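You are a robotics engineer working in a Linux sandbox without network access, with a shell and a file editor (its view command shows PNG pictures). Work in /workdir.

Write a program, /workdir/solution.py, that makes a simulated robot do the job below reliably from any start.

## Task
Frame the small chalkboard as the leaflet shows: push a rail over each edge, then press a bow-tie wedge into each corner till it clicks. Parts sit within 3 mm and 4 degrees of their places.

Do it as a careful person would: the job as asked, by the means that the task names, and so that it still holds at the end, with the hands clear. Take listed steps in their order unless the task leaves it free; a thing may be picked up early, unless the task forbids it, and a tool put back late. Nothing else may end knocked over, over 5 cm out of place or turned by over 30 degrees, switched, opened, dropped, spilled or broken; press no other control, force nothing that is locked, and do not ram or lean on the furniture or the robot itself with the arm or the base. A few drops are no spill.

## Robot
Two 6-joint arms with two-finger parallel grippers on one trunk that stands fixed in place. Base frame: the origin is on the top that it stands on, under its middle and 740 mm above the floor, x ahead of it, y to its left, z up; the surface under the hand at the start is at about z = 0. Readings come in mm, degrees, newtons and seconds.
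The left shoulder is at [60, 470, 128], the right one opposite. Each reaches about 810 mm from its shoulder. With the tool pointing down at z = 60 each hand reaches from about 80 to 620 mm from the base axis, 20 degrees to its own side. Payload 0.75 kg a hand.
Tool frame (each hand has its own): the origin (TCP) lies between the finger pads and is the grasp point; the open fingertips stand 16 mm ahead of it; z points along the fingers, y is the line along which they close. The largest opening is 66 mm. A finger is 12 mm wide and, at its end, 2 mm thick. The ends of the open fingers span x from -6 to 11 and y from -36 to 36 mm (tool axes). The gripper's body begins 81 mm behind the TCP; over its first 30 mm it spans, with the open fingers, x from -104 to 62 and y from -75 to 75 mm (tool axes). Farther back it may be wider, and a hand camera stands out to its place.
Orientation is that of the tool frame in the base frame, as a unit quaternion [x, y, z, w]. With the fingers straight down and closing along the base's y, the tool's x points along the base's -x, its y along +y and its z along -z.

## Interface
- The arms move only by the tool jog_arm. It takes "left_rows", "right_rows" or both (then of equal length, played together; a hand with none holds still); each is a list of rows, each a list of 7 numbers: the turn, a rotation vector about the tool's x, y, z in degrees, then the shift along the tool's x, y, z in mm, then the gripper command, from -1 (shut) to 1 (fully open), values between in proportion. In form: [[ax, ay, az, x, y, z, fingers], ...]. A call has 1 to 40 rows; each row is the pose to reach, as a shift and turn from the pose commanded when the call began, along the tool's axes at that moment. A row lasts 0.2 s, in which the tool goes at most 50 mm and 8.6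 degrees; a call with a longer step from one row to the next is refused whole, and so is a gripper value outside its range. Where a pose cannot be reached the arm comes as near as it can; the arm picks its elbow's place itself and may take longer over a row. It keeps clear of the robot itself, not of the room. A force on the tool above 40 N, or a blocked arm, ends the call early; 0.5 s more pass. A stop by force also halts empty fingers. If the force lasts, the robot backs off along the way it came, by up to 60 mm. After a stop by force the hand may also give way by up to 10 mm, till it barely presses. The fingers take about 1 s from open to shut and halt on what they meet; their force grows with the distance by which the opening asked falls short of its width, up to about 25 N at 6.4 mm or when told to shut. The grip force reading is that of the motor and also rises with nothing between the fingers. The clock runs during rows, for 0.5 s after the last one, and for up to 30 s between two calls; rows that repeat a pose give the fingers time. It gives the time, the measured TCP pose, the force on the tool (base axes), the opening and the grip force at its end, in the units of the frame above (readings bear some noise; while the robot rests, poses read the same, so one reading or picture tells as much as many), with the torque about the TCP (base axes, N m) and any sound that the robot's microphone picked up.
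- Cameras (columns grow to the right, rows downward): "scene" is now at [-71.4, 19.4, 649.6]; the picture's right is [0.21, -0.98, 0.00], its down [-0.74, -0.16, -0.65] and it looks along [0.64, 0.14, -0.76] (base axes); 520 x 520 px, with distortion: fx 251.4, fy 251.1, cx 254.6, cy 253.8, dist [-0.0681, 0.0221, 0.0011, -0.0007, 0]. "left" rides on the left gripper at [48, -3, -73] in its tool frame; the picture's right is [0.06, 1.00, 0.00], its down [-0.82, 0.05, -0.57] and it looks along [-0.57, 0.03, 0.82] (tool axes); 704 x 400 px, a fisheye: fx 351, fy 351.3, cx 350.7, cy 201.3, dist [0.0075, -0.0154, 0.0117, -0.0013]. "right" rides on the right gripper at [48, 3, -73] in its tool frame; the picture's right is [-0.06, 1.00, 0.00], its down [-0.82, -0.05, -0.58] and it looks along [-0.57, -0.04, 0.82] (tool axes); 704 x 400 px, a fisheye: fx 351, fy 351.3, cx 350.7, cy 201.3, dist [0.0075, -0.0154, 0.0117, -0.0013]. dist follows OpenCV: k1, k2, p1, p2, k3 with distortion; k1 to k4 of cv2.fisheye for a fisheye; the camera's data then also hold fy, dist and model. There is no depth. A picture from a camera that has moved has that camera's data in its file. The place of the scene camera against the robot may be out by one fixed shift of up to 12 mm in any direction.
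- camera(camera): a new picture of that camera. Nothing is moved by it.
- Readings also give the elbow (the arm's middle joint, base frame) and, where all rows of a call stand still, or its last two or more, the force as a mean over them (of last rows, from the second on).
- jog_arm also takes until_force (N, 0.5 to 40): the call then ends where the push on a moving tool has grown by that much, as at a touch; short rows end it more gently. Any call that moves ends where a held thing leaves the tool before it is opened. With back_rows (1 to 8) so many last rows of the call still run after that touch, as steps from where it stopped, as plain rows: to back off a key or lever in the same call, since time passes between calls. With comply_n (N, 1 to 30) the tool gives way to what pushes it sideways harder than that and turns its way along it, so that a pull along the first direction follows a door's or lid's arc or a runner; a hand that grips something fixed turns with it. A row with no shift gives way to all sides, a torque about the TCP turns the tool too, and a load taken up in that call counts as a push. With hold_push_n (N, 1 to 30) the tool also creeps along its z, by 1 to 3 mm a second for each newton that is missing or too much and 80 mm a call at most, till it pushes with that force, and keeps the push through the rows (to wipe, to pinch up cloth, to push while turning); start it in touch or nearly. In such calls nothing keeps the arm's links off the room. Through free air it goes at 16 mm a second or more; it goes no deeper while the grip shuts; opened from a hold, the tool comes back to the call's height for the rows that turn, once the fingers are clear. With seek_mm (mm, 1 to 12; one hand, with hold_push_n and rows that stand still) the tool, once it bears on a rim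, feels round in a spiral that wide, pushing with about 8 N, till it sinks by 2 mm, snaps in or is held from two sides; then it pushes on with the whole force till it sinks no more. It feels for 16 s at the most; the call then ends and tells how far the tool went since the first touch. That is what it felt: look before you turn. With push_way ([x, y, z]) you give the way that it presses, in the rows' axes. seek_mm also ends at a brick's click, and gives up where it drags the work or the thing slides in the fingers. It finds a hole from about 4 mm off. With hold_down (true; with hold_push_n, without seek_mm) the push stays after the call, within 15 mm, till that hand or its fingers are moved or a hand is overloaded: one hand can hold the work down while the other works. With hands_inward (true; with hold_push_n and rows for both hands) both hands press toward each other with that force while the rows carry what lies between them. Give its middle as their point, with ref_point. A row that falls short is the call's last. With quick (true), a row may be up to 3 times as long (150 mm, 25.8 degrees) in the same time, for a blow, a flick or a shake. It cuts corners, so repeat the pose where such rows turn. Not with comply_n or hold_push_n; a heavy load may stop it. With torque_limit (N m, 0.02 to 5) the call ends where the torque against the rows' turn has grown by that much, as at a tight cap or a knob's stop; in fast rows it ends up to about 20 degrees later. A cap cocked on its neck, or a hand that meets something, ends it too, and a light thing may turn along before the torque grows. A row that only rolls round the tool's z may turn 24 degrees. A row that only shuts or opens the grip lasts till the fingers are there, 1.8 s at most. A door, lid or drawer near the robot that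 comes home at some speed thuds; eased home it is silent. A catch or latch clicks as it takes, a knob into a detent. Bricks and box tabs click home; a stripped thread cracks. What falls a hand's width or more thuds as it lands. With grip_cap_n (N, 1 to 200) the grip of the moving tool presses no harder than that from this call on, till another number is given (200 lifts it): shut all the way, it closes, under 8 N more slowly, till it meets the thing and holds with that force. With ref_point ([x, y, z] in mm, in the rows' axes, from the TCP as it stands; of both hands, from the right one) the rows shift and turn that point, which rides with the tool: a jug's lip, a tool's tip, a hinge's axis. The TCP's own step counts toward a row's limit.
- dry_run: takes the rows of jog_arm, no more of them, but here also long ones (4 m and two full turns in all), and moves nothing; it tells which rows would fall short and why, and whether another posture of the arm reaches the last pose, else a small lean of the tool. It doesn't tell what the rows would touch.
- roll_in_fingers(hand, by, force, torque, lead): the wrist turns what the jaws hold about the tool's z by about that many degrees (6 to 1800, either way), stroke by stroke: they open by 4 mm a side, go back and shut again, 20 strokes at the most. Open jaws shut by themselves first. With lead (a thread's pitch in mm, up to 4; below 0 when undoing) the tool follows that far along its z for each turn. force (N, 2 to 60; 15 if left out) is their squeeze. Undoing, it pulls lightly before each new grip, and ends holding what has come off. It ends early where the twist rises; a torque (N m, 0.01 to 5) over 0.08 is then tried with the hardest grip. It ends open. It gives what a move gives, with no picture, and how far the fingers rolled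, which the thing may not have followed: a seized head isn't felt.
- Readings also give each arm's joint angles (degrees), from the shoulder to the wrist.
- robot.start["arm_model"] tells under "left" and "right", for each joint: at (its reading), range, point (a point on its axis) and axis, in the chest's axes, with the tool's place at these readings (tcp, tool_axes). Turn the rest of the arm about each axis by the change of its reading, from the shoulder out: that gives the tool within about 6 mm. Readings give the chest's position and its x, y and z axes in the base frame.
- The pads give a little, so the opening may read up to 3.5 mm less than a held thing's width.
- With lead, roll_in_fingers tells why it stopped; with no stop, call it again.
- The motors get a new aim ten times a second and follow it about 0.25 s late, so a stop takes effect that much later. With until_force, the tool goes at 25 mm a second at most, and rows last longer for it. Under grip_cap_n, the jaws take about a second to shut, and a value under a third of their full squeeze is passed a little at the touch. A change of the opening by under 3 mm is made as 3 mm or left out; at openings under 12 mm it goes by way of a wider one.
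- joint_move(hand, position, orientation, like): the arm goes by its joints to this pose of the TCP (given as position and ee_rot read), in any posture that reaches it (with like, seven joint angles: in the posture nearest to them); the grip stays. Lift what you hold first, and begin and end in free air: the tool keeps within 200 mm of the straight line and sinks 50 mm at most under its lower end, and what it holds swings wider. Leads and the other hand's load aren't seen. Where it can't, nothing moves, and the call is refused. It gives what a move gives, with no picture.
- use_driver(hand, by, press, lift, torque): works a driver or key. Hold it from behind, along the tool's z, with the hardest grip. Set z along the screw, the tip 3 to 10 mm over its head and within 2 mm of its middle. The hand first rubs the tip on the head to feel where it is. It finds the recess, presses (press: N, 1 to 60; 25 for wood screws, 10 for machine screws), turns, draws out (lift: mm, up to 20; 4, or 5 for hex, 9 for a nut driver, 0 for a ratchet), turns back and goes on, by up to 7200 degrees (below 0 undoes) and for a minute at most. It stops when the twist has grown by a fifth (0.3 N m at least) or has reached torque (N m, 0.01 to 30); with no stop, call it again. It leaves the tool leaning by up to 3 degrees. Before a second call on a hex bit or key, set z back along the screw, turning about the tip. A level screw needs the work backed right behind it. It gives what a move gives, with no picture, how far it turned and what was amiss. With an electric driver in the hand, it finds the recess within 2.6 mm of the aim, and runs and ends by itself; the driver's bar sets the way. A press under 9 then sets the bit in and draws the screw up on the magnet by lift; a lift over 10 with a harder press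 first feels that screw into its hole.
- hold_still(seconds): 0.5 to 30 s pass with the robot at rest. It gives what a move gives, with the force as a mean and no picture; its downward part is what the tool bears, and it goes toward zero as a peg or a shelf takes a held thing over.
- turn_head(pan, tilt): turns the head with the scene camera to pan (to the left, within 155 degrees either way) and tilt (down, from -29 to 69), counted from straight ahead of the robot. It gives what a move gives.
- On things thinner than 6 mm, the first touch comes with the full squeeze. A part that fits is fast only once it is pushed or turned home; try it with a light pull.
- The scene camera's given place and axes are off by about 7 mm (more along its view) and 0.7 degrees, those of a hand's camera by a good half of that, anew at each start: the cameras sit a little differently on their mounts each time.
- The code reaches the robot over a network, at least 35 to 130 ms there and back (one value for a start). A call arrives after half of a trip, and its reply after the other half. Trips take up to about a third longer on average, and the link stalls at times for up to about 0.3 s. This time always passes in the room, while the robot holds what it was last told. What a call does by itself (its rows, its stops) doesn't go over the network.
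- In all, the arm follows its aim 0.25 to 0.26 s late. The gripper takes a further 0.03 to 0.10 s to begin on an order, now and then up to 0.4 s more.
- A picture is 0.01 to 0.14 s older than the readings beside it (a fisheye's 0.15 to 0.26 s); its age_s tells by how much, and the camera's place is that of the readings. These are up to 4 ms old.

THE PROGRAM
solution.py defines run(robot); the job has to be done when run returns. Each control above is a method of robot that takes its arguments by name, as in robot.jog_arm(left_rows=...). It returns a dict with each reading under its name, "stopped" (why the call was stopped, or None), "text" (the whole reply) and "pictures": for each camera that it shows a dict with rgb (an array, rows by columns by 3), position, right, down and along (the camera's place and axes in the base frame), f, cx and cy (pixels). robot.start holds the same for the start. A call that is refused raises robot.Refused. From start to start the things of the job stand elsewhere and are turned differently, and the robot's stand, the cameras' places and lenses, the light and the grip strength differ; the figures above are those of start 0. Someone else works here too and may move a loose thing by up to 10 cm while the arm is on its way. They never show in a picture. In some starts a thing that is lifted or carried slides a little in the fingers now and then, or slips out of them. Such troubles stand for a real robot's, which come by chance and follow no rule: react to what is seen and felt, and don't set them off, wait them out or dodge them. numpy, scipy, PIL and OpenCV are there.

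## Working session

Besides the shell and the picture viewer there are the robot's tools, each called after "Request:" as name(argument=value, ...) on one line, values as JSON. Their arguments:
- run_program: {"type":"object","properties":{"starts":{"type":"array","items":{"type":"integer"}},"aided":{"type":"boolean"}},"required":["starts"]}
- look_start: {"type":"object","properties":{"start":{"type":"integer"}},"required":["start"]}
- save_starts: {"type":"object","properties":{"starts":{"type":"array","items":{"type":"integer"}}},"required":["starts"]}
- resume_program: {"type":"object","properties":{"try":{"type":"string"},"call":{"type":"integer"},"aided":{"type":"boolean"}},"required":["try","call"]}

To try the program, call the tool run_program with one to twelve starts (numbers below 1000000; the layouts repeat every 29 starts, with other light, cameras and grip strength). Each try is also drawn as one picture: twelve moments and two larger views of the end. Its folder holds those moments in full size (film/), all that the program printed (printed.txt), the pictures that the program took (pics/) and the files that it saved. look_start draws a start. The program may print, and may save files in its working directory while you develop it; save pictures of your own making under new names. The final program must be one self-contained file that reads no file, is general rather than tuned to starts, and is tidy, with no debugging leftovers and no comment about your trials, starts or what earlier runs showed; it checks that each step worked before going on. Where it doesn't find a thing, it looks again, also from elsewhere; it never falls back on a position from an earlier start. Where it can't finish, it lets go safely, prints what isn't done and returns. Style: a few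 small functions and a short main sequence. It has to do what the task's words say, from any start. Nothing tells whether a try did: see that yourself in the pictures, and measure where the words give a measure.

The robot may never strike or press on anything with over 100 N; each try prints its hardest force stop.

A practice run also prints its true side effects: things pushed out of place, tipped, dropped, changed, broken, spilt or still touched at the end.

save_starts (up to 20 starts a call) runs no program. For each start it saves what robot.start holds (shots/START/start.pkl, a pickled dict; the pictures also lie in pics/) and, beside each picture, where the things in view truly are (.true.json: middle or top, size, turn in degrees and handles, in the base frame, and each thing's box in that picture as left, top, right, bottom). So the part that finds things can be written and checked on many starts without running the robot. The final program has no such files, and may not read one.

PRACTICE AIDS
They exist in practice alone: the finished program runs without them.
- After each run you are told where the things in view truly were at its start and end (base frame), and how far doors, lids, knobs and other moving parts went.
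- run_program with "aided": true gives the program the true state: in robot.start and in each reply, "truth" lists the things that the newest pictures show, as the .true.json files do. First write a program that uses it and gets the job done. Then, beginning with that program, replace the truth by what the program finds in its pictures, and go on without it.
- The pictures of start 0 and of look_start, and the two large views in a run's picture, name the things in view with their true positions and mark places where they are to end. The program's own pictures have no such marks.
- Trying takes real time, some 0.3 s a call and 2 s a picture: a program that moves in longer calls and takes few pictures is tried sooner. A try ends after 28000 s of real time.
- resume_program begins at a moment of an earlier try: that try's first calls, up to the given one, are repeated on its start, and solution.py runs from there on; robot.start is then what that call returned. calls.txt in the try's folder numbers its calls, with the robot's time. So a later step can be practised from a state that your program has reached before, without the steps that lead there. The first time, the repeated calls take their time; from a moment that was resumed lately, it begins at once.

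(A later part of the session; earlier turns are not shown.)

```bash
cd /workdir; cat src/e_arm.py src/g_handling.py
```

```text
# ---------------------------------------------------------------- arms

def short_steps(poses):
    """The poses after the first, with more put in where a step is too long for one row."""
    for (p0, R0), (p1, R1) in zip(poses, poses[1:]):
        spin = rotvec(R1 @ R0.T)
        n = int(max(norm(p1 - p0) / 48, norm(spin) / 8.3)) + 1
        yield from ((p0 + (p1 - p0) * k, turn(spin * k) @ R0) for k in np.arange(1, n + 1) / n)


class Arm(Eye):
    """An arm with its camera. Poses are true ones: the readings plus the calibrated errors."""

    def __init__(self, world, name):
        self.world, self.robot, self.name = world, world.robot, name
        self.side = 1 if name == 'left' else -1
        self.base = on_mat(SHOULDER * [1, self.side, 1])
        # Errors of the six joints, of the shoulder's place, and of the camera's place and axes.
        self.slot = world.add([2.5] * 6 + [3.0] * 2 + [3.0, 3.0, 7.0] + [0.5] * 3)
        self.grip, self.holding, self.calibrated = 1.0, False, False
        self.read(self.robot.start)
        self.command = self.reading
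        picture = Picture(self.robot.start['pictures'][name])
        p, R = self.reading
        self.mount = np.array([47.6, -2.9 * self.side, -73.1]), R.T @ picture.R

    def read(self, reply):
        self.reply = reply
        self.reading = (np.array(reply[self.name + '_position'], float),
                        Rotation.from_quat(reply[self.name + '_ee_rot']).as_matrix())
        self.q = inverse(self.side, *self.reading)
        self.width = reply[self.name + '_gripper_width']
        self.force = np.array(reply[self.name + '_ft_force'], float)
        self.world.clicks += 'snap' in reply.get('text', '')

    def pose_at(self, q, x=None):
        errors = (self.world.x if x is None else x)[self.slot]
        p, R = forward(self.side, q + errors[:6])
        return p + on_mat(errors[6:]), R

    def pose(self, x=None):
        return self.pose_at(self.q, x)

    def joints(self, p, R):
        """The joint readings at which the tool is truly at this pose."""
        errors = self.world.x[self.slot]
        return inverse(self.side, p - on_mat(errors[6:]), R) - errors[:6]

    def camera_in_hand(self, x=None):
        errors = (self.world.x if x is None else x)[self.slot]
        t, M = self.mount
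        return t + M @ errors[8:11], M @ turn(errors[11:])

    def camera(self, x=None):
        (p, R), (t, M) = self.pose(x), self.camera_in_hand(x)
        return p + R @ t, R @ M

    def picture(self, data=None):
        """A picture from the hand with the fingers masked."""
        picture = Picture(data or self.robot.camera(camera=self.name)['pictures'][self.name])
        picture.p, picture.R = self.camera()
        t, M = self.camera_in_hand()
        for sign in (-1, 1):
            h = self.width / 2
            root = [(x, sign * (h + y), z) for x, y, z in
                    [(18, 27, -30), (22, 60, -42), (10, 150, -50), (-40, 150, -50), (-30, 7, -50), (-20, 9, -70)]]
            picture.hide((np.array(finger_tip(sign, self.width) + root) - t) @ M, 4)
        return picture

    def find_fingers(self, pictures):
        """Calibrates the camera's place on the hand by the open fingertips."""
        world = self.world
        picture = Picture({**pictures[0], 'rgb': np.max([data['rgb'] for data in pictures], 0)})

        def placed(x):
            t, M = self.camera_in_hand(x)
            return [(FINGERS, M.T, M.T @ (x[-3:] - t))]

        x, cov, share, _ = fit(picture, placed, np.append(world.x, np.zeros(3)),
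                               block_diag(world.cov, 0.1 * np.eye(3)), 36)
        if share > 0.4:
            world.x, world.cov = x[:-3], cov[:-3, :-3]
        return share > 0.4

    @staticmethod
    def friction(q):
        """How far each joint rests from its command after rising and after falling angles."""
        lever = (ry(q[1]) @ UPPER_ARM)[0] / FOREARM
        return np.array([[-0.1, -0.7 + 0.7 * lever, -0.48, -0.15, -0.22, -0.18],
                         [0.1, 0.9 + 1.3 * lever, 0.44, 0.15, 0.3, 0.22]])

    def rows(self, poses):
        """Rows for a series of poses. Past half a turn, the rotation vector keeps its direction."""
        (p0, R0), spin, rows = self.command, np.zeros(3), []
        for p, R in poses:
            short = rotvec(R0.T @ R)
            spin = min(short, short * (1 - 360 / (norm(short) + 1e-9)), key=lambda vector: norm(vector - spin))
            rows.append([*spin.tolist(), *(R0.T @ (p - p0)).tolist(), self.grip])
        return rows

    @property
    def aim(self):
        return inverse(self.side, *self.command)

    def send(self, aims, **options):
        """Commands joint angles as they are; tells whether the arm went through all of them."""
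        poses = list(short_steps([self.command] + [forward(self.side, aim) for aim in aims]))
        for k in range(0, len(poses), 40):
            self.read(self.robot.jog_arm(**{self.name + '_rows': self.rows(poses[k:k + 40])}, **options))
            if self.reply['stopped'] or 'out of reach' in self.reply['text']:
                self.command = self.reading
                if 'left the tool' in self.reply['text']:
                    self.holding = False
                    raise Trouble('a part slipped out of the fingers')
                return False
            self.command = poses[k:k + 40][-1]
        return True

    def path(self, goals, step):
        """Joint readings along straight lines through the goals (p, R)."""
        p0, q0, path = self.pose()[0], self.q, []
        for p, R in goals:
            q1 = self.joints(p, R)
            n = int(max(norm(p - p0) / step, abs(q1 - q0).max() * 5 / step)) + 1
            path += [self.joints(p0 + (p - p0) * k, self.pose_at(q0 + (q1 - q0) * k)[1])
                     for k in np.arange(1, n + 1) / n]
            p0, q0 = p, q1
        return path

    def at_ease(self, q):
        """The command under which the joints stay at q with nothing pulling on them."""
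        return q - self.friction(q).mean(0)

    def move(self, *goals, step=25.0, until_force=None):
        """Goes through the goals with each joint's friction allowed for.

        A move in free air ends at ease, and its miss corrects what is taken to be the robot's command."""
        start = last = self.q
        lag, aims = self.q - self.aim, []
        for q in self.path(goals, step):
            needed = np.where(q > last, *self.friction(q))
            moves = abs(q - last) > 0.05 + 0.1 * abs(needed - lag)
            lag, last = np.where(moves, needed, lag), np.where(moves, q, last)
            aims.append(last - lag)
        if until_force:
            self.send(aims + aims[-1:], until_force=until_force)
        elif self.send(aims + 3 * aims[-1:] + [self.at_ease(last)]):
            self.command = forward(self.side, self.aim + 0.4 * np.clip(self.q - last, -1, 1) * (last != start))

    def reach(self, p, R, within):
        """Goes to a pose in free air, and corrects what it misses by unless it has come down on something."""
        for _ in range(4):
            self.move((p, R), step=10)
            miss = self.pose()[0] - p
            if norm(miss * [1, 1, 0.4]) < within:
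                return
            if self.reply['stopped'] or miss[2] > 5 and self.force[2] > 12:
                break
        raise Trouble(f'the {self.name} hand does not get where it is to go')

    def place(self, point, turns=0):
        """Where a point of the hand is, or would be after some turns of the joints."""
        p, R = self.pose_at(self.q + turns)
        return p + R @ point

    def line_up(self, point, target, within):
        """Turns the wrist till bowing the shoulder would take a point of the hand through a target.

        The joints stick in short moves, so each correction takes a run-up and ends at ease."""
        joints = np.eye(6)[[1, 3, 4]]
        for _ in range(10):
            rates = np.array([self.place(point, 0.1 * joint) - self.place(point) for joint in joints]) / 0.1
            turns = np.linalg.solve(rates.T, target - self.place(point))
            off = (abs(turns) * norm(rates) > within) * [0, 1, 1]
            if not off.any():
                return
            aim = self.aim + 0.7 * (turns * off) @ joints
            self.send([aim + k * off @ joints for k in (-1.3, -1.3, -1.3, -0.5, 0.25, 0.25, 0.25, 0.25, 0, 0)])

    def nudge(self, point, shift):
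        """Moves a point of the hand by (x, y, yaw) with the wrist alone, which is finer than the whole arm."""
        def pose(turns=0):
            return np.append(self.place(point, turns)[:2], bearing(self.pose_at(self.q + turns)[1][:, 1]))

        wrist, goal = np.eye(6)[3:], pose() + shift
        rates = np.array([wrap(pose(0.1 * joint) - pose()) for joint in wrist]) / 0.1
        for _ in range(3):
            lead = (self.aim - self.q)[3:]
            turns = np.clip(lead + 0.7 * np.linalg.solve(rates.T, wrap(goal - pose())), -1.5, 1.5) - lead
            self.send(3 * [self.aim + turns @ wrist])

    def poise(self):
        """Sets the shoulder's command so that the hand is just about to sink."""
        self.send([self.aim + np.eye(6)[1] * (self.q - self.aim - self.friction(self.q)[0])])

    def bow(self, step, count):
        """Lowers the hand by the shoulder alone, on a line that friction cannot bend. Yields after each step."""
        self.poise()
        for _ in range(count):
            yield
            if not self.send(3 * [self.aim + step * np.eye(6)[1]]):
                break
        yield

    def stir(self):
        """Circles the wrist a little, so that what bears on a slope slides down it."""
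        self.send([self.aim + min(k, 2, 16 - k) / 4 * np.array([0, 0, 0, 0.9 * np.cos(a), np.sin(a), 0])
                   for k, a in enumerate(np.arange(17) * np.pi / 4)])

    def ease(self):
        self.send(2 * [self.at_ease(self.q)])

    def open_to(self, width):
        self.grip = float(width / 33 - 1)
        self.send(4 * [self.aim])
        self.holding = self.width > width + 5

    def effort(self, p, R):
        """How awkward a pose is: inf out of reach, high near obstacles and near the arm's limits."""
        q = self.joints(p, R)
        if not (q[1] < 67 and 35 < q[2] < 173 and 12 < q[4] < 122 and abs(q[3]) < 85 and abs(q[5]) < 170):
            return np.inf
        points = np.vstack([HAND_POINTS, self.load.points()]) if self.load else HAND_POINTS
        points = p + points @ R.T
        beside_base = norm((points - self.base)[:, :2]) - 80
        crowding = np.maximum(0, 18 - np.minimum(self.world.room.clearance(points), beside_base))
        too_low = np.maximum(0, 38 - np.delete(points[:, 2], np.flatnonzero(HAND_POINTS[:, 2] > -50)))
        return (crowding**2).sum() / 18 + too_low.sum() + 0.3 * max(0, 55 - q[2])

    def can_reach(self, p, R):
        """Asks the robot whether the arm would stay clear of itself at a pose, with a little to spare."""
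        spare = 8 * rz(bearing(self.base - p))[:, 0]
        rows = self.rows([forward(self.side, q) for q in self.path([(p + spare, R)], 400)])
        return f'row {len(rows)}' not in self.robot.dry_run(**{self.name + '_rows': rows})['text']

    def route(self, p, R):
        """Goals that lead to a pose, by way of open space where the hand or its load needs room to turn."""
        p0, R0 = self.pose()
        unavoidable = min(max(self.effort(p0, R0), self.effort(p, R)), 20)

        def goals(stops):
            return list(zip([*stops, p], (R0, R0, R, R)))

        def rated(stops):
            efforts = np.minimum([self.effort(*self.pose_at(q)) for q in self.path(goals(stops), 45)], 999)
            return efforts.sum() + 0.3 * len(efforts), efforts.max() < unavoidable + 3, stops

        open_space, rng = np.array([230.0, 200.0 * self.side, max(p0[2], p[2])]), np.random.default_rng(0)
        best = min((rated(np.array([p0, p0 + k * (open_space - p0), p + j * (open_space - p)]))
                    for k in (0, 0.3, 0.7) for j in (0, 0.3, 0.7)), key=lambda option: option[0])
        for _ in range(300):
            if best[1]:
                break
            stops = best[2] + rng.normal(size=3) * [45, 45, 25] * (rng.random((3, 1)) < 0.6)
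            stops[:, 2] = stops[:, 2].clip(min(p0[2], p[2]))
            best = min(best, rated(stops), key=lambda option: option[0])
        return goals(best[2])

    def travel(self, p, R):
        self.move(*self.route(p, R))
        if norm(self.pose()[0] - p) > 20:
            raise Trouble(f'the {self.name} arm did not get where it was to go')

    def park(self):
        p, R = self.pose()
        goal = np.array([250.0, 480.0, 290.0] if self.side > 0 else [240.0, -380.0, 260.0])
        if self.q[2] < 30:
            # On a straight path, an elbow that is nearly stretched may bend the wrong way.
            posture = np.insert(inverse(self.side, goal, DOWN), 2, 0).tolist()
            self.read(self.robot.joint_move(hand=self.name, position=goal.tolist(), orientation=[0, 1, 0, 0],
                                            like=posture))
            self.command = self.reading if self.reply['stopped'] else (goal, DOWN)
        elif norm(p - goal) > 30:
            drawn_back = p - 0.1 * on_mat(p - self.base)
            self.move((on_mat(p, max(p[2], 55)), R), (on_mat(drawn_back, max(p[2], 170)), R), (goal, DOWN))


# ---------------------------------------------------------------- handling a part

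def hold_at(yaw, lean, height):
    """The tool's pose in a part's frame with the fingertips at a height."""
    M = tool_axes(yaw, lean)
    pad = UP * (height - 3 * M[2, 2] + 5 * abs(M[2, 0]))
    return pad - M @ (TIP - 3 * UP), M


def holds(yaws, height, dislike=0, leans=(0, 10, -10, 20, -20, 30, -30)):
    """Holds at several leans, and how little each is liked."""
    return [(hold_at(yaw, lean, height), dislike + 0.2 * abs(lean)) for yaw in yaws for lean in leans]


HOLDS = {RAIL: holds((0, 180), 5), WEDGE: holds((90, 270), 4.5)}
PINCHES = holds((0, 180), 4, 3) + holds((45, 135, 225, 315), 4, 6) + holds(range(0, 360, 45), 4, 6, [-40])
WIDTH = {RAIL: 36, WEDGE: 28}
OPENING = {RAIL: 43, WEDGE: 38}
TOO_AWKWARD = 300


def tool_pose(pose, hold, z):
    """Where the tool is when it holds a part whose underside is at height z."""
    return on_mat(pose, z) + rz(pose[2]) @ hold[0], rz(pose[2]) @ hold[1]


def hover(p, R):
    return p + 15 * UP - 35 * R[:, 2], R


class Load:
    """A part between the fingers."""

    def __init__(self, arm, part, axes, origin):
        self.arm, self.part, self.taken_at, self.origin = arm, part, arm.pose(), origin
        self.play, self.rocking = 0.8, 1.0
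        p, R = arm.pose()
        self.R, self.t = R.T @ axes, R.T @ (origin - p)

    def hold(self):
        return -self.R.T @ self.t, self.R.T

    def pose(self):
        p, R = self.arm.pose()
        return np.append((p + R @ self.t)[:2], bearing((R @ self.R)[:, 0]))

    def points(self):
        return self.part.shape.points[::12] @ self.R.T + self.t

    def slid(self, x):
        return turn(x[3:]) @ self.R, TIP + turn(x[3:]) @ (self.t - TIP) + x[:3]

    def seen(self, x=np.zeros(6)):
        (R, t), (eye, M) = self.slid(x), self.arm.camera_in_hand()
        return self.part.shape, M.T @ R, M.T @ (t - eye)

    def measure(self, picture):
        """Finds how the part sits now: square between the fingers, where it can slide downward and rock."""
        middle, gripped = self.part.shape.middle, self.R[:, abs(self.R[1]).argmax()]
        centre = (self.t + self.R @ middle) * [1, 0, 1]
        self.R = turn(np.degrees(np.cross(gripped, [0, np.sign(gripped[1]), 0]))) @ self.R
        self.t = centre - self.R @ middle
        down = -self.arm.pose()[1][2]
        leeway = block_diag(np.diag([self.play, 0.25, self.play])**2 + np.outer(down, down) / self.play,
                            np.diag([0.3, self.rocking, 0.3])**2)
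        stayed, sank = (fit(picture, lambda x: [self.seen(x)], np.append(slide * down, np.zeros(3)), leeway, 16)
                        for slide in (0, 4))
        x, _, share, _ = sank if sank[2] > stayed[2] + 0.12 else stayed
        if share < 0.4:
            raise Trouble('a part slipped in the fingers')
        self.play, self.rocking = 0.2 if share > 0.7 else 0.8, 1.0
        self.R, self.t = self.slid(x)
        if (self.points() - TIP)[:, 2].min() > -3.5:
            raise Trouble('a part has slid to the fingertips')


def strain(arm, p, R, opening, near):
    """How awkward it is to bring the opened fingers down to a pose between the parts near it."""
    cost = arm.effort(p, R)
    if cost == np.inf:
        return cost
    fingers = p + np.array([(x, sign * (opening / 2 + y), z) for x in (-4, 12) for sign in (-1, 1)
                            for y, z in ((2, 17), (5, 10), (10, 0))]) @ R.T
    return max(cost, arm.effort(*hover(p, R))) + sum(4 * max(0, 3 - other.distance(fingers).min()) for other in near)


def strain_at(arm, part, pose, hold, z):
    near = [other for other in arm.world.loose() if other is not part and other.distance(on_mat(pose)) < 50]
    return strain(arm, *tool_pose(pose, hold, z), OPENING[part.shape], near)


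def picks(arms, part, choice):
    """(cost, arm, hold) of each way to pick a part up, best first. Holds like one that has failed cost more."""
    options = [(dislike + strain_at(arm, part, part.pose, hold, 0)
                + 15 * sum(norm(rotvec(hold[1] @ axes.T)) < 25 for axes in part.tried), arm, hold)
               for arm in arms for hold, dislike in choice]
    return sorted((option for option in options if option[0] < TOO_AWKWARD), key=lambda option: option[0])


def ways(starts, part, goals, z):
    """(cost, arm, hold, goal) of each way to take a part from one of those picks to a goal at height z."""
    return [(cost + strain_at(arm, part, goal, hold, z), arm, hold, goal)
            for cost, arm, hold in starts for goal in goals]


def free_spots(world, part):
    """Poses on the mat, clear of the frame and of all else: first those before the left arm, or between the two."""
    places = grid_around((230, 20), 480, 32).reshape(-1, 2)
    wanted = (280, 380) if part.pose[1] > 330 else (210, 0)
    for place in sorted(places[places[:, 0] > 100], key=lambda place: norm(place - wanted)):
        for yaw in range(0, 360, 45 if part.shape is RAIL else 30):
            pose = np.append(place, yaw)
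            points = part.points(pose)[::6] * [1, 1, 0] + 8 * UP
            if (not covered(points, BOARD, world.board.pose, 72).any() and world.room.clearance(points).min() > 30
                    and all(other.distance(points).min() > 25 for other in world.others(part))):
                yield pose


def detours(world, part, goals, z):
    """Ways to a free spot from which the left hand can take a part on to the goals. A long search settles for less."""
    left, choice, found = world.left, HOLDS[part.shape], []
    starts = picks([left, world.right], part, choice + PINCHES * (part.shape is WEDGE))[:24]
    later = [dislike + min([strain_at(left, part, goal, hold, z) for goal in goals] or [0]) for hold, dislike in choice]
    for spot in free_spots(world, part) if starts else []:
        onward = min(cost + strain_at(left, part, spot, hold, 0) for cost, (hold, _) in zip(later, choice))
        if onward < min(later) + 15:
            found += [(cost + onward + 12, *way) for cost, *way in ways(starts, part, [spot], 0)]
        if found and min(way[0] for way in found) < starts[0][0] + min(later) + max(14, len(found) / 200):
            break
    return found


def easiest(options, part, z, limit):
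    """The arm, hold and goal of the cheapest way that keeps the robot clear of itself, or None."""
    refused = []
    for cost, arm, hold, goal in sorted(options, key=lambda way: way[0]):
        if cost < limit and (arm, id(hold)) not in refused:
            if not use(arm).can_reach(*tool_pose(part.pose, hold, 0)):
                refused.append((arm, id(hold)))
            elif arm.can_reach(*tool_pose(goal, hold, z)):
                return arm, hold, goal


def best_hold(arm, shape, pose, offset):
    """The least awkward hold, moved by an offset, on a part that stays where it is."""
    options = [((t + offset, M), dislike) for (t, M), dislike in HOLDS[shape]]
    for hold, _ in sorted(options, key=lambda o: strain(arm, *tool_pose(pose, o[0], 0), 0, []) + o[1]):
        if arm.effort(*tool_pose(pose, hold, 0)) < TOO_AWKWARD and arm.can_reach(*tool_pose(pose, hold, 0)):
            return hold
    raise Trouble('the frame is out of reach')


def go_over(arm, part, hold, wider=0):
    """Brings the open hand over a part; tells whether that lies as it was thought to."""
    use(arm).travel(*hover(*tool_pose(part.pose, hold, 0)))
    arm.open_to(OPENING[part.shape] + wider)
    return look(arm, part)


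def clasp(arm, width, slack=3):
    arm.open_to(0)
    if abs(arm.width - width + 1) > slack:
        raise Trouble('the fingers missed a part')


def grasp(arm, p, R, width, slack=3):
    arm.reach(p + 20 * UP, R, within=1.8)
    for _ in range(3):
        arm.move((p, R), step=5, until_force=18)
        if arm.reply['stopped'] or arm.pose()[0][2] < p[2] + 1.5:
            break
    if norm(arm.pose()[0] - p) > 4:
        raise Trouble('the fingers met something beside a part')
    arm.ease()
    clasp(arm, width, slack)


def take(arm, part, axes, origin):
    """Lifts the part that the fingers have closed on. It counts as astray till it is seen to lie well again."""
    arm.load, arm.world.stray = Load(arm, part, axes, origin), part
    arm.world.parts = arm.world.others(part)
    lift(arm)


def lift(arm):
    p, R = arm.pose()
    arm.move((p + 15 * UP, R), hover(p, R), step=10)


def carry(arm, goal, z):
    """Brings what the hand holds over a goal and sees how it sits in the fingers."""
    arm.travel(*hover(*tool_pose(goal, arm.load.hold(), z)))
    picture = arm.picture()
    arm.load.measure(picture)
    return picture


def release(arm, z=0.0):
    """Opens the fingers and takes the hand up."""
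    part = arm.load.part
    part.put(arm.load.pose(), 1.5)
    arm.open_to(arm.width + 6)
    part.z, arm.load = z, None
    arm.world.allow_shift(0.7)
    lift(arm)


def set_down(arm, p, R):
    arm.reach(p + 27 * UP, R, within=2)
    arm.move((p - UP, R), step=5, until_force=18)
    if arm.pose()[0][2] > p[2] + 8:
        raise Trouble('something is in the way of a part')
    release(arm)


def fetch(world, part, goals, z, arms):
    """Picks a part up for one of the goals, first moving it to a free spot if need be.

    Gives the arm and the goal. Without goals the part is only moved out of the way."""
    for _ in range(8):
        direct = ways(picks(arms, part, HOLDS[part.shape]), part, goals, z)
        way = easiest(direct, part, z, 14) or easiest(direct + detours(world, part, goals, z), part, z, TOO_AWKWARD)
        if not way:
            raise Trouble('a part is out of reach')
        arm, hold, goal = way
        # A wedge may turn between fingers that do not take it by its ends.
        pinched = any(hold is pinch for pinch, _ in PINCHES)
        if not go_over(arm, part, hold, 6 * pinched):
            continue
        part.tried.append(hold[1])
        grasp(arm, *tool_pose(part.pose, hold, 0), *((23, 13) if pinched else (WIDTH[part.shape], 3)))
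        part.tried = []
        take(arm, part, rz(part.pose[2]), on_mat(part.pose))
        if not pinched:
            arm.load.measure(arm.picture())
        if any(goal is final for final in goals):
            return arm, goal
        if pinched:
            arm.travel(*hover(*tool_pose(goal, hold, 0)))
        else:
            carry(arm, goal, 0)
        set_down(arm, *tool_pose(goal, arm.load.hold(), 0))
        look(arm, part)
        if not goals:
            return None
    raise Trouble('a part could not be picked up')
```

```bash
cd /workdir; cat dev/tr.sh; bash dev/tr.sh 083 2>&1 | cut -c1-400 | head -70
```

```text
for d in runs/$1*/; do echo "$(basename $d): $(grep -E '^ *[0-9]+ {2,4}!! (fit_|recover|find)' $d/trace.txt | sed -E "s/^ *([0-9]+) +!! ([a-z_]+) [A-Za-z]+\('?([^']*)'?\)/\1 \3;/" | cut -c1-60 | tr '\n' ' ') | $(awk '/ sink left/{m=$NF; on=1} on&&/ -> -?[0-9]/{if(m==0) printf " [%.1f]",$3+1.4; else printf " %.1f",$3; on=0} /heard.*snap/{printf "*"}' $d/trace.txt)"; done
083_start143: 733 the rails do not meet in a corner;  |  [-1.8] 2.0* [2.2] 5.0* [1.8] 4.4* [1.1] -2.0 -4.4 -2.6 [1.7] -0.0 -1.7 -0.5 0.3 2.7*
083_start148: 144 the fingers met something beside a part; 833 a wedge does not go into its socket; 1078 a wedge did not click; 1204 a part slipped out of the fingers;  |  [-0.1] 4.7* [0.9] 4.8* [1.3] 1.7* [0.8] 0.7 0.7 -2.1 0.5 -2.0 -0.8 -2.2 [0.7] 0.7 0.6 -10.2 [-3.5] [0.1] 1.6 [-0.2] 0.6 [-0.4] [0.1] 2.9*
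083_start149: 473 a part slipped out of the fingers;  |  [-3.9] [0.0] -0.3 5.5* [-0.8] 0.3 [0.3] [0.5] 5.2* [0.0] 5.1* [-0.4] 4.0*
083_start150: 457 a wedge does not go into its socket; 520 the rails do not meet in a corner;  |  [-0.0] -1.2 -1.1 -1.3 -1.2 -1.3 -1.4 -1.2 [-2.9] [-1.3] 6.7* [-0.4] 4.3* [0.9] 1.8* [0.2] 1.6*
083_start151: 212 a part is not where it was;  |  [-1.0] 5.2* [1.6] 1.5* [2.3] 2.8* [-0.4] 1.2*
083_start152: 397 the rails do not meet in a corner;  |  [-0.4] 3.9* [0.3] -1.2 [0.2] 4.2* [0.6] 2.0* [0.0] 4.3*
083_start153: 70 a part is not where it was; 809 the rails do not meet in a corner;  |  [0.8] 3.9* [-0.5] -0.8 4.1* [-1.4] 3.4* [-0.4] -1.1 -1.4 -0.9 [-0.3] -0.7 -1.6 0.1 3.6*
083_start154:  |  [-0.5] 2.9* [1.0] 3.9* [1.1] 4.9* [-0.1] 3.7*
083_start155: 407 the fingers missed a part;  |  [0.4] 4.8* [0.4] 3.3* [-0.2] 5.0* [-0.3] 4.5*
083_start156: 57 a part slipped out of the fingers; 615 a part slipped out of the fingers; 812 the rails do not meet in a corner; 1123 a part is not where it was; 1141 a part is not where it was; 1159 a part is not where it was; 1176 a part is not where it was; 1193 a part is not where it was;  |  [-0.4] 6.4* [-1.6] [0.2] 5.3* [0.0] -0.5 [0.4] -1.1 -1.9 -0.9 -1.8 [0.3] -0.7 2.9* [0.1] 3.0*
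083_start157:  |  [2.4] 2.3* [1.8] 4.0* [-0.6] 3.4* [0.5] 2.9*
083_start158:  |  [0.5] 4.1* [0.5] 5.5* [0.1] 4.6* [-0.3] -4.8 [-0.6] 5.1*
```

```bash
cd /workdir; cat dev/hooks.py; awk '$1>=1090 && $1<=1240' runs/083_start156/trace.txt | cut -c1-200 | head -90
```

```text
import pickle, time, sys
np.set_printoptions(precision=2,suppress=True,linewidth=200)
LOG=[];MOV=[];TAG=[''];DEPTH=[0];OUT=open('trace.txt','w');WORLD=[None];NCALL=[0]
def note(*a):
    print(f'{NCALL[0]:3d}','  '*DEPTH[0],*a,file=OUT,flush=True)
_fit=fit
def fit(*a):
    global LAST,ENDFIT
    r=_fit(*a)
    if sys._getframe(1).f_code.co_name=='ends_seen': ENDFIT='ends %.2f %.1f'%(r[2],norm(r[0]))
    else: LAST=r[:3]+tuple(r[3]); ENDFIT=''
    return r
_picture=Arm.picture
def picture(self,data=None):
    P=_picture(self,data); d=dict(P.data); d['png']=cv2.imencode('.jpg',d.pop('rgb')[...,::-1],[1,97])[1]
    W=self.world; nm={BOARD:'B',RAIL:'R',WEDGE:'W'}
    LOG.append(dict(arm=self.name,data=d,reply={k:v for k,v in self.reply.items() if k not in('pictures','truth','arm_model')},x=W.x.copy(),cov=np.float32(W.cov),cam=(P.p,P.R),tag=TAG[0],call=NCALL[0],
        parts=[(nm[p.shape],p.slot,p.z) for p in W.parts],load=self.load and (nm[self.load.part.shape],self.load.R,self.load.t),after=[])); return P
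Arm.picture=picture
def fmt(v):
    if isinstance(v,Part): return {BOARD:'B',RAIL:'R',WEDGE:'W'}[v.shape]+str(v.pose)
    if isinstance(v,Arm): return v.name
    if callable(v): return ''
    if isinstance(v,(World,Picture,Head,Load)): return ''
    if isinstance(v,tuple) and len(v)==2 and np.shape(v[1])==(3,3):
        M=v[1]@DOWN; return f'{v[0]}y{bearing(M[:,0]):.0f}l{np.degrees(np.arcsin(M[2,0])):.0f}s{np.degrees(np.arcsin(M[2,1])):.0f}'
    if np.shape(v) == (3,3) if isinstance(v,np.ndarray) else False:
        M=v@DOWN; return f'y{bearing(M[:,0]):.0f}l{np.degrees(np.arcsin(M[2,0])):.0f}s{np.degrees(np.arcsin(M[2,1])):.0f}'
    if isinstance(v,(list,tuple)): return '('+' '.join(map(fmt,v[:4]))+')' if len(v)<9 else f'<{len(v)}>'
    if isinstance(v,float): return f'{v:.2f}'
    return str(v)
def traced(name):
    f=globals().get(name)
    if f is None: return
    def g(*a,**k):
        note(name,*map(fmt,a)); DEPTH[0]+=1; old=TAG[0]; TAG[0]=name; t=time.process_time()
        try: r=f(*a,**k)
        except Exception as e:
            note('!!',name,repr(e)); raise
        finally: DEPTH[0]-=1; TAG[0]=old
        if name=='locate': note(' ->',r and (r[0].round(2).tolist(),r[1]),'%.1fs'%(time.process_time()-t))
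        if name in('easiest','look','detours','sink'): note(' ->',fmt(r),'%.1fs'%(time.process_time()-t))
        if name=='survey': note(' ->',*map(fmt,a[0].parts),'%.1fs'%(time.process_time()-t))
        return r
    g.__name__=name; globals()[name]=g
for n in 'calibrate survey look detours easiest grasp carry release set_down fetch steer fit_rail lay_rail fit_wedge insert sink press let_go recover locate lay_flat close_corner draw_out'.split(): traced(n)
_fb=follow_board
def follow_board(world,picture):
    s,p=next(search(picture,BOARD,world.board.pose,130,cell=3)); d=p-world.board.pose; note('board %.2f'%s,d[:2],'%.1f'%wrap(d[2],90)); _fb(world,picture)
_measure=Eye.measure
def measure(self,picture,reach,part=None,**k):
    r=_measure(self,picture,reach,part,**k); W=self.world; parts=[part or W.board]+W.frame()
    if TAG[0] not in('insert','close_corner') or not r: note('measure',r,np.array(LAST[2:]),ENDFIT,fmt(parts[0]),'jit %.2f %.2f'%(norm(LAST[0][-6:-3]),norm(LAST[0][-3:])),*([W.x[self.slot][:8]] if TAG[0]=='calibrate' else []),
       *([relative(W.rails[e].pose,W.home(e)) for e in W.rails] if TAG[0] in('steer','close_corners','insert') or part in W.rails.values() else []))
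    if LOG and isinstance(self,Arm):
        LOG[-1]['x1']=LAST[0].copy(); LOG[-1]['parts1']=[({BOARD:'B',RAIL:'R',WEDGE:'W'}[p.shape],p.slot,p.z) for p in dict.fromkeys(parts+W.parts)]
    return r
_ms=Eye.measure_socket
def ms(self,picture,corner):
    r=_ms(self,picture,corner); W=self.world; note('   gaps',*[relative(*W.pockets(c)) for c in EDGES],'share %.2f'%LAST[2]); LOG[-1]['x1']=np.append(W.x,np.zeros(6)); return r
Eye.measure_socket=ms
_move=Arm.move
def move(self,*goals,**k):
    q0=self.q; c0=inverse(self.side,*self.command); _move(self,*goals,**k); r=not self.reply['stopped']; p,R=self.pose()
    MOV.append(dict(arm=self.name,q0=q0,c0=c0,goals=[self.joints(*g) for g in goals],q=self.q,cmd=inverse(self.side,*self.command),tag=TAG[0],load=bool(self.load),call=NCALL[0],ok=r,F=self.force))
    if TAG[0] in('grasp','steer','set_down','insert','sink','press','fit_wedge') or not r: note('. move',r,'z %.1f'%goals[-1][0][2],'miss',p-goals[-1][0],rotvec(R@goals[-1][1].T),'F',self.force)
    return r
Arm.move=move
SND=[]; _send=Arm.send
def send(self,aims,**k):
    q0,a0=self.q,self.aim
    try: return _send(self,aims,**k)
    finally: SND.append(dict(arm=self.name,call=NCALL[0],q0=q0,a0=a0,aims=np.float32(aims[-6:]),q=self.q,F=self.force,by=sys._getframe(1).f_code.co_name,tag=TAG[0],load=bool(self.load),stopped=bool(self.reply['stopped']),J=self.reply[self.name+'_joint angles']))
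Arm.send=send
_lu=Arm.line_up; _bow=Arm.bow; AIMED=[None]
def lateral(self):
    point,target=AIMED[0]; pl=lambda q:(lambda p,R:p+R@point)(*self.pose_at(q)); a=pl(self.q); d=pl(self.q+.1*np.eye(6)[1])-a
    return '[%.1f %.1f %.1f]'%(*(a+d*(target[2]-a[2])/d[2]-target)[:2],a[2])
def lu(self,point,target,within):
    AIMED[0]=point,target; n=NCALL[0]; _lu(self,point,target,within)
    if NCALL[0]>n or within<.4: note('. lined up',NCALL[0]-n,lateral(self))
def bow(self,*a):
    out=BOWED; out.clear()
    try:
        for _ in _bow(self,*a): out.append('%s F%.0f'%(lateral(self),self.force[2])); yield
    finally: note('. bow',*out[-12:],'n',len(out))
_stir=Arm.stir; BOWED=[]
def stir_(self): _stir(self); BOWED.append('s%s F%.0f'%(lateral(self),self.force[2]))
_ot=Arm.open_to
def ot(self,w):
    _ot(self,w)
    if TAG[0]=='close_corner' and w<12: note('. open',w,self.width,self.reply['left_finger_force'],self.place(TIP))
_nudge=Arm.nudge
def nudge(self,point,shift):
    a=self.place(point); R=self.pose()[1]; _nudge(self,point,shift); note('. nudge',shift,'got',self.place(point)-a,'%.2f'%rotvec(self.pose()[1]@R.T)[2],'lead',(self.aim-self.q)[3:],'F',self.force)
Arm.nudge=nudge; Arm.line_up=lu; Arm.bow=bow; Arm.stir=stir_; Arm.open_to=ot
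Eye.measure=measure
_lm=Load.measure
def lm(self,picture):
    try: return _lm(self,picture)
    finally:
        note('load',np.array(LAST[2:]),LAST[0],'w',self.arm.width); LOG[-1]['load1']=(LOG[-1]['load'][0],self.R,self.t)
Load.measure=lm
def extra(r): return [l for l in r['text'].split('\n') if l and not l.startswith(('left_','right_','chest','head','time_s','left joints','right joints','stops so'))]
class Spy:
    def __init__(s,r): s._r=r; s.start=r.start; s.Refused=r.Refused
    def __getattr__(s,n):
        def g(*a,**k):
            NCALL[0]+=1; r=getattr(s._r,n)(*a,**k)
            if n in('jog_arm','hold_still','joint_move'):
                e=[l[:60] for l in extra(r) if not l.startswith(('stopped','mean','the force'))]
                if e or r['stopped']: note('  #',(r['stopped'] or '')[:330],e)
            return r
        return g
def truth(robot,names=('rail','board','wedge')):
    r=robot.camera(camera='scene')
    note('truth',[(t['name'][-4:],*map(int,t['centre']),int(t['yaw']),t['tilt']) for t in r.get('truth',[]) if t['name'].endswith(names)])
def snapshot(world,name):
    W=world; keep=W.robot; objs=[W,W.left,W.right]
    for o in objs: o.robot=None
    for A in objs[1:]: A.reply={k:v for k,v in A.reply.items() if k not in('pictures','truth','arm_model')}
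    def enc(o):
        if isinstance(o,Shape): return ('shape',{BOARD:'BOARD',RAIL:'RAIL',WEDGE:'WEDGE'}[o])
        if isinstance(o,type) and o.__name__ in('World','Arm','Head','Part','Room','Load'): return ('shape',o.__name__)
    class P(pickle.Pickler):
        def persistent_id(s,o): return enc(o)
    import io,zlib
    free=W.room.free; W.room.free=np.int8(np.clip(free,-100,100).round()); grid=W.room.grid; W.room.grid=grid[:1,:1]
    b=io.BytesIO(); P(b,2).dump((W,NCALL[0])); open(name+'.snap','wb').write(zlib.compress(b.getvalue())); W.room.free=free; W.room.grid=grid
    for o in objs: o.robot=keep
    note('SNAP',name)
def unsnap(robot):
    import io,zlib,base64
    class U(pickle.Unpickler):
        def persistent_load(s,k): return globals()[k[1]]
    W,NCALL[0]=U(io.BytesIO(zlib.decompress(base64.b64decode(SNAP)))).load(); W.room.free=np.float32(W.room.free)
    for o in (W,W.left,W.right): o.robot=robot
    if not W.right.calibrated: robot.start['pictures']=robot._r.camera(camera='right')['pictures']
    for k,v in dict(stray=None,clicks=0,phantoms=[]).items(): W.__dict__.setdefault(k,v)
    W.rim_depths={}
    for A in (W.left,W.right): A.__dict__.setdefault('holding',False); A.base=on_mat(SHOULDER*[1,A.side,1])
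    for p in W.parts: p.__dict__.setdefault('missed',False); p.__dict__.setdefault('tried',[])
    if W.step[0]=='g': W.step=('fit_wedge' if len(W.rails)==4 else 'fit_rail',W.step[1])
    return W
_attempt=attempt
def attempt(world,step,*a):
    if step is not find_board: world.step=(step.__name__,*a); snapshot(world,str(NCALL[0]))
    return _attempt(world,step,*a)
def go_on(robot):
    world=unsnap(robot); steps=[(f,e) for f in('fit_rail','fit_wedge') for e in EDGES]
    for f,e in steps[steps.index(world.step):]: attempt(world,globals()[f],e)
    world.left.park(); print('The chalkboard is framed.')
_run=globals().get('run')
def run(robot):
    try: (globals().get('main') or _run)(Spy(robot))
    finally: pickle.dump(LOG,open('log.pkl','wb')); pickle.dump(MOV,open('mov.pkl','wb')); pickle.dump(SND,open('snd.pkl','wb')); print('cpu',time.process_time(),'calls',NCALL[0],'pics',len(LOG))
1090      . move True z 53.4 miss [ 0.75 -0.42  0.66] [ 0.08 -0.14  0.12] F [ 0.1  0.8 -0.5]
1090      sink left [ 2.46 -0.01 21.62] [269.1  218.72  20.53] 4
1097        . lined up 7 [-0.2 -0.3 33.4]
1100        . lined up 1 [0.0 -0.3 30.8]
1103        . lined up 1 [0.1 0.4 28.5]
1116        . bow [0.1 0.4 26.5] F0 [0.1 0.5 26.3] F1 [0.3 0.2 24.6] F0 [0.2 0.3 24.5] F1 [0.3 -0.0 23.1] F1 [0.2 0.3 21.5] F2 [0.3 0.1 19.9] F1 [0.3 -0.0 19.7] F3 [0.5 -0.1 18.0] F1 [0.6 -0.2 17.5] F
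1117       -> 2.97 0.1s
1117      release left 13
1119    press  180
1121      . move True z 85.4 miss [ 0.42 -0.63 -0.77] [-0.09 -0.16  0.18] F [ 0.4 -0.4 -0.7]
1122      look left W[ 268.75  219.24 -136.13]
1123        measure False [0.71 0.22 1.  ]  W[ 268.75  219.24 -136.13] jit 0.06 0.03
1123        !! look Trouble('a part is not where it was')
1123      !! press Trouble('a part is not where it was')
1123    !! fit_wedge Trouble('a part is not where it was')
1123  let_go right
1124  let_go left
1126  recover 
1126    locate left W[ 268.75  219.24 -136.13] [ 268.75  219.24 -136.13]
1130      measure True [0.72 0.   0.  ]  B[358.28 127.38  -0.54] jit 0.06 0.05
1133      measure True [0.74 0.   0.  ]  B[358.29 127.38  -0.53] jit 0.11 0.04
1137      measure True [0.64 0.   0.  ]  B[358.3  127.38  -0.53] jit 0.11 0.03
1137     -> ([[0.72, -0.7, -0.02], [0.7, 0.72, 0.0], [0.01, -0.01, 1.0]], array([269.18, 218.99,  13.35])) 1.5s
1137  fit_wedge  180
1137    press  180
1139      . move True z 85.4 miss [0.2  0.5  0.83] [ 0.17 -0.14 -0.14] F [ 0.9 -1.5 -1.8]
1140      look left W[269.07 219.01  44.09]
1141        measure False [0.72 0.22 1.  ]  W[269.07 219.01  44.09] jit 0.26 0.05
1141        !! look Trouble('a part is not where it was')
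1141      !! press Trouble('a part is not where it was')
1141    !! fit_wedge Trouble('a part is not where it was')
1141  let_go right
1142  let_go left
1144  recover 
1144    locate left W[269.07 219.01  44.09] [269.07 219.01  44.09]
1148      measure True [0.71 0.   1.  ]  B[352.98 127.36  -0.9 ] jit 0.06 0.04
1151      measure True [0.72 0.   1.  ]  B[353.5  127.36  -0.87] jit 0.16 0.04
1155      measure True [0.66 0.   1.  ]  B[352.91 127.37  -0.86] jit 0.19 0.09
1155     -> ([[0.71, -0.71, -0.06], [0.71, 0.7, 0.1], [-0.03, -0.11, 0.99]], array([270.45, 218.78,  14.32])) 1.5s
1155  fit_wedge  180
1155    press  180
1157      . move True z 85.4 miss [0.43 0.62 0.18] [ 0.1   0.01 -0.09] F [-1.5  1.8 -0.8]
1158      look left W[270.06 219.45  45.02]
1159        measure False [0.68 0.22 1.  ]  W[270.06 219.45  45.02] jit 0.18 0.07
1159        !! look Trouble('a part is not where it was')
1159      !! press Trouble('a part is not where it was')
1159    !! fit_wedge Trouble('a part is not where it was')
1159  let_go right
1159  let_go left
1161  recover 
1161    locate left W[270.06 219.45  45.02] [270.06 219.45  45.02]
1165      measure True [0.72 0.   1.  ]  B[352.65 127.37  -0.92] jit 0.03 0.01
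1168      measure True [0.74 0.   1.  ]  B[352.84 127.38  -0.86] jit 0.15 0.04
1172      measure True [0.66 0.   1.  ]  B[352.3  127.48  -0.94] jit 0.16 0.07
1172     -> ([[0.73, -0.68, -0.08], [0.68, 0.73, -0.0], [0.06, -0.05, 1.0]], array([270.11, 219.34,  14.28])) 1.5s
1172  fit_wedge  180
1172    press  180
1174      . move True z 85.4 miss [-0.04  1.28 -0.15] [ 0.37 -0.22 -0.04] F [-1.9  1.6 -1.6]
1175      look left W[269.53 219.31  43.23]
1176        measure False [0.64 0.22 1.  ]  W[269.53 219.31  43.23] jit 0.14 0.07
1176        !! look Trouble('a part is not where it was')
1176      !! press Trouble('a part is not where it was')
1176    !! fit_wedge Trouble('a part is not where it was')
1176  let_go right
1176  let_go left
1178  recover 
1178    locate left W[269.53 219.31  43.23] [269.53 219.31  43.23]
1182      measure True [0.72 0.   1.  ]  B[352.86 127.47  -1.03] jit 0.08 0.05
1185      measure True [0.74 0.   1.  ]  B[352.93 127.48  -0.89] jit 0.14 0.04
1189      measure True [0.67 0.   1.  ]  B[352.41 127.42  -0.82] jit 0.15 0.07
1189     -> ([[0.7, -0.71, -0.05], [0.71, 0.69, 0.12], [-0.05, -0.12, 0.99]], array([269.74, 218.26,  13.99])) 1.5s
1189  fit_wedge  180
1189    press  180
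1191      . move True z 85.4 miss [0.26 0.22 0.51] [-0.01  0.05 -0.15] F [-1.4  0.9 -1.3]
1192      look left W[269.39 219.07  45.34]
1193        measure False [0.69 0.28 1.  ]  W[269.39 219.07  45.34] jit 0.17 0.06
1193        !! look Trouble('a part is not where it was')
1193      !! press Trouble('a part is not where it was')
1193    !! fit_wedge Trouble('a part is not where it was')
1193  let_go right
1193  let_go left
1195  recover 
1195    locate left W[269.39 219.07  45.34] [269.39 219.07  45.34]
1199      measure True [0.74 0.   1.  ]  B[352.73 127.43  -0.74] jit 0.06 0.03
1202      measure True [0.74 0.   1.  ]  B[352.72 127.46  -0.65] jit 0.12 0.06
1206      measure True [0.66 0.   1.  ]  B[352.26 127.56  -0.75] jit 0.09 0.05
1206     -> ([[0.71, -0.7, -0.03], [0.7, 0.7, 0.11], [-0.05, -0.1, 0.99]], array([269.31, 218.19,  14.06])) 1.5s
1206  fit_wedge  180
1206    press  180
1208      . move True z 85.4 miss [-0.08  0.18  0.08] [ 0.16 -0.13  0.03] F [ 0.4  0.  -2.4]
```

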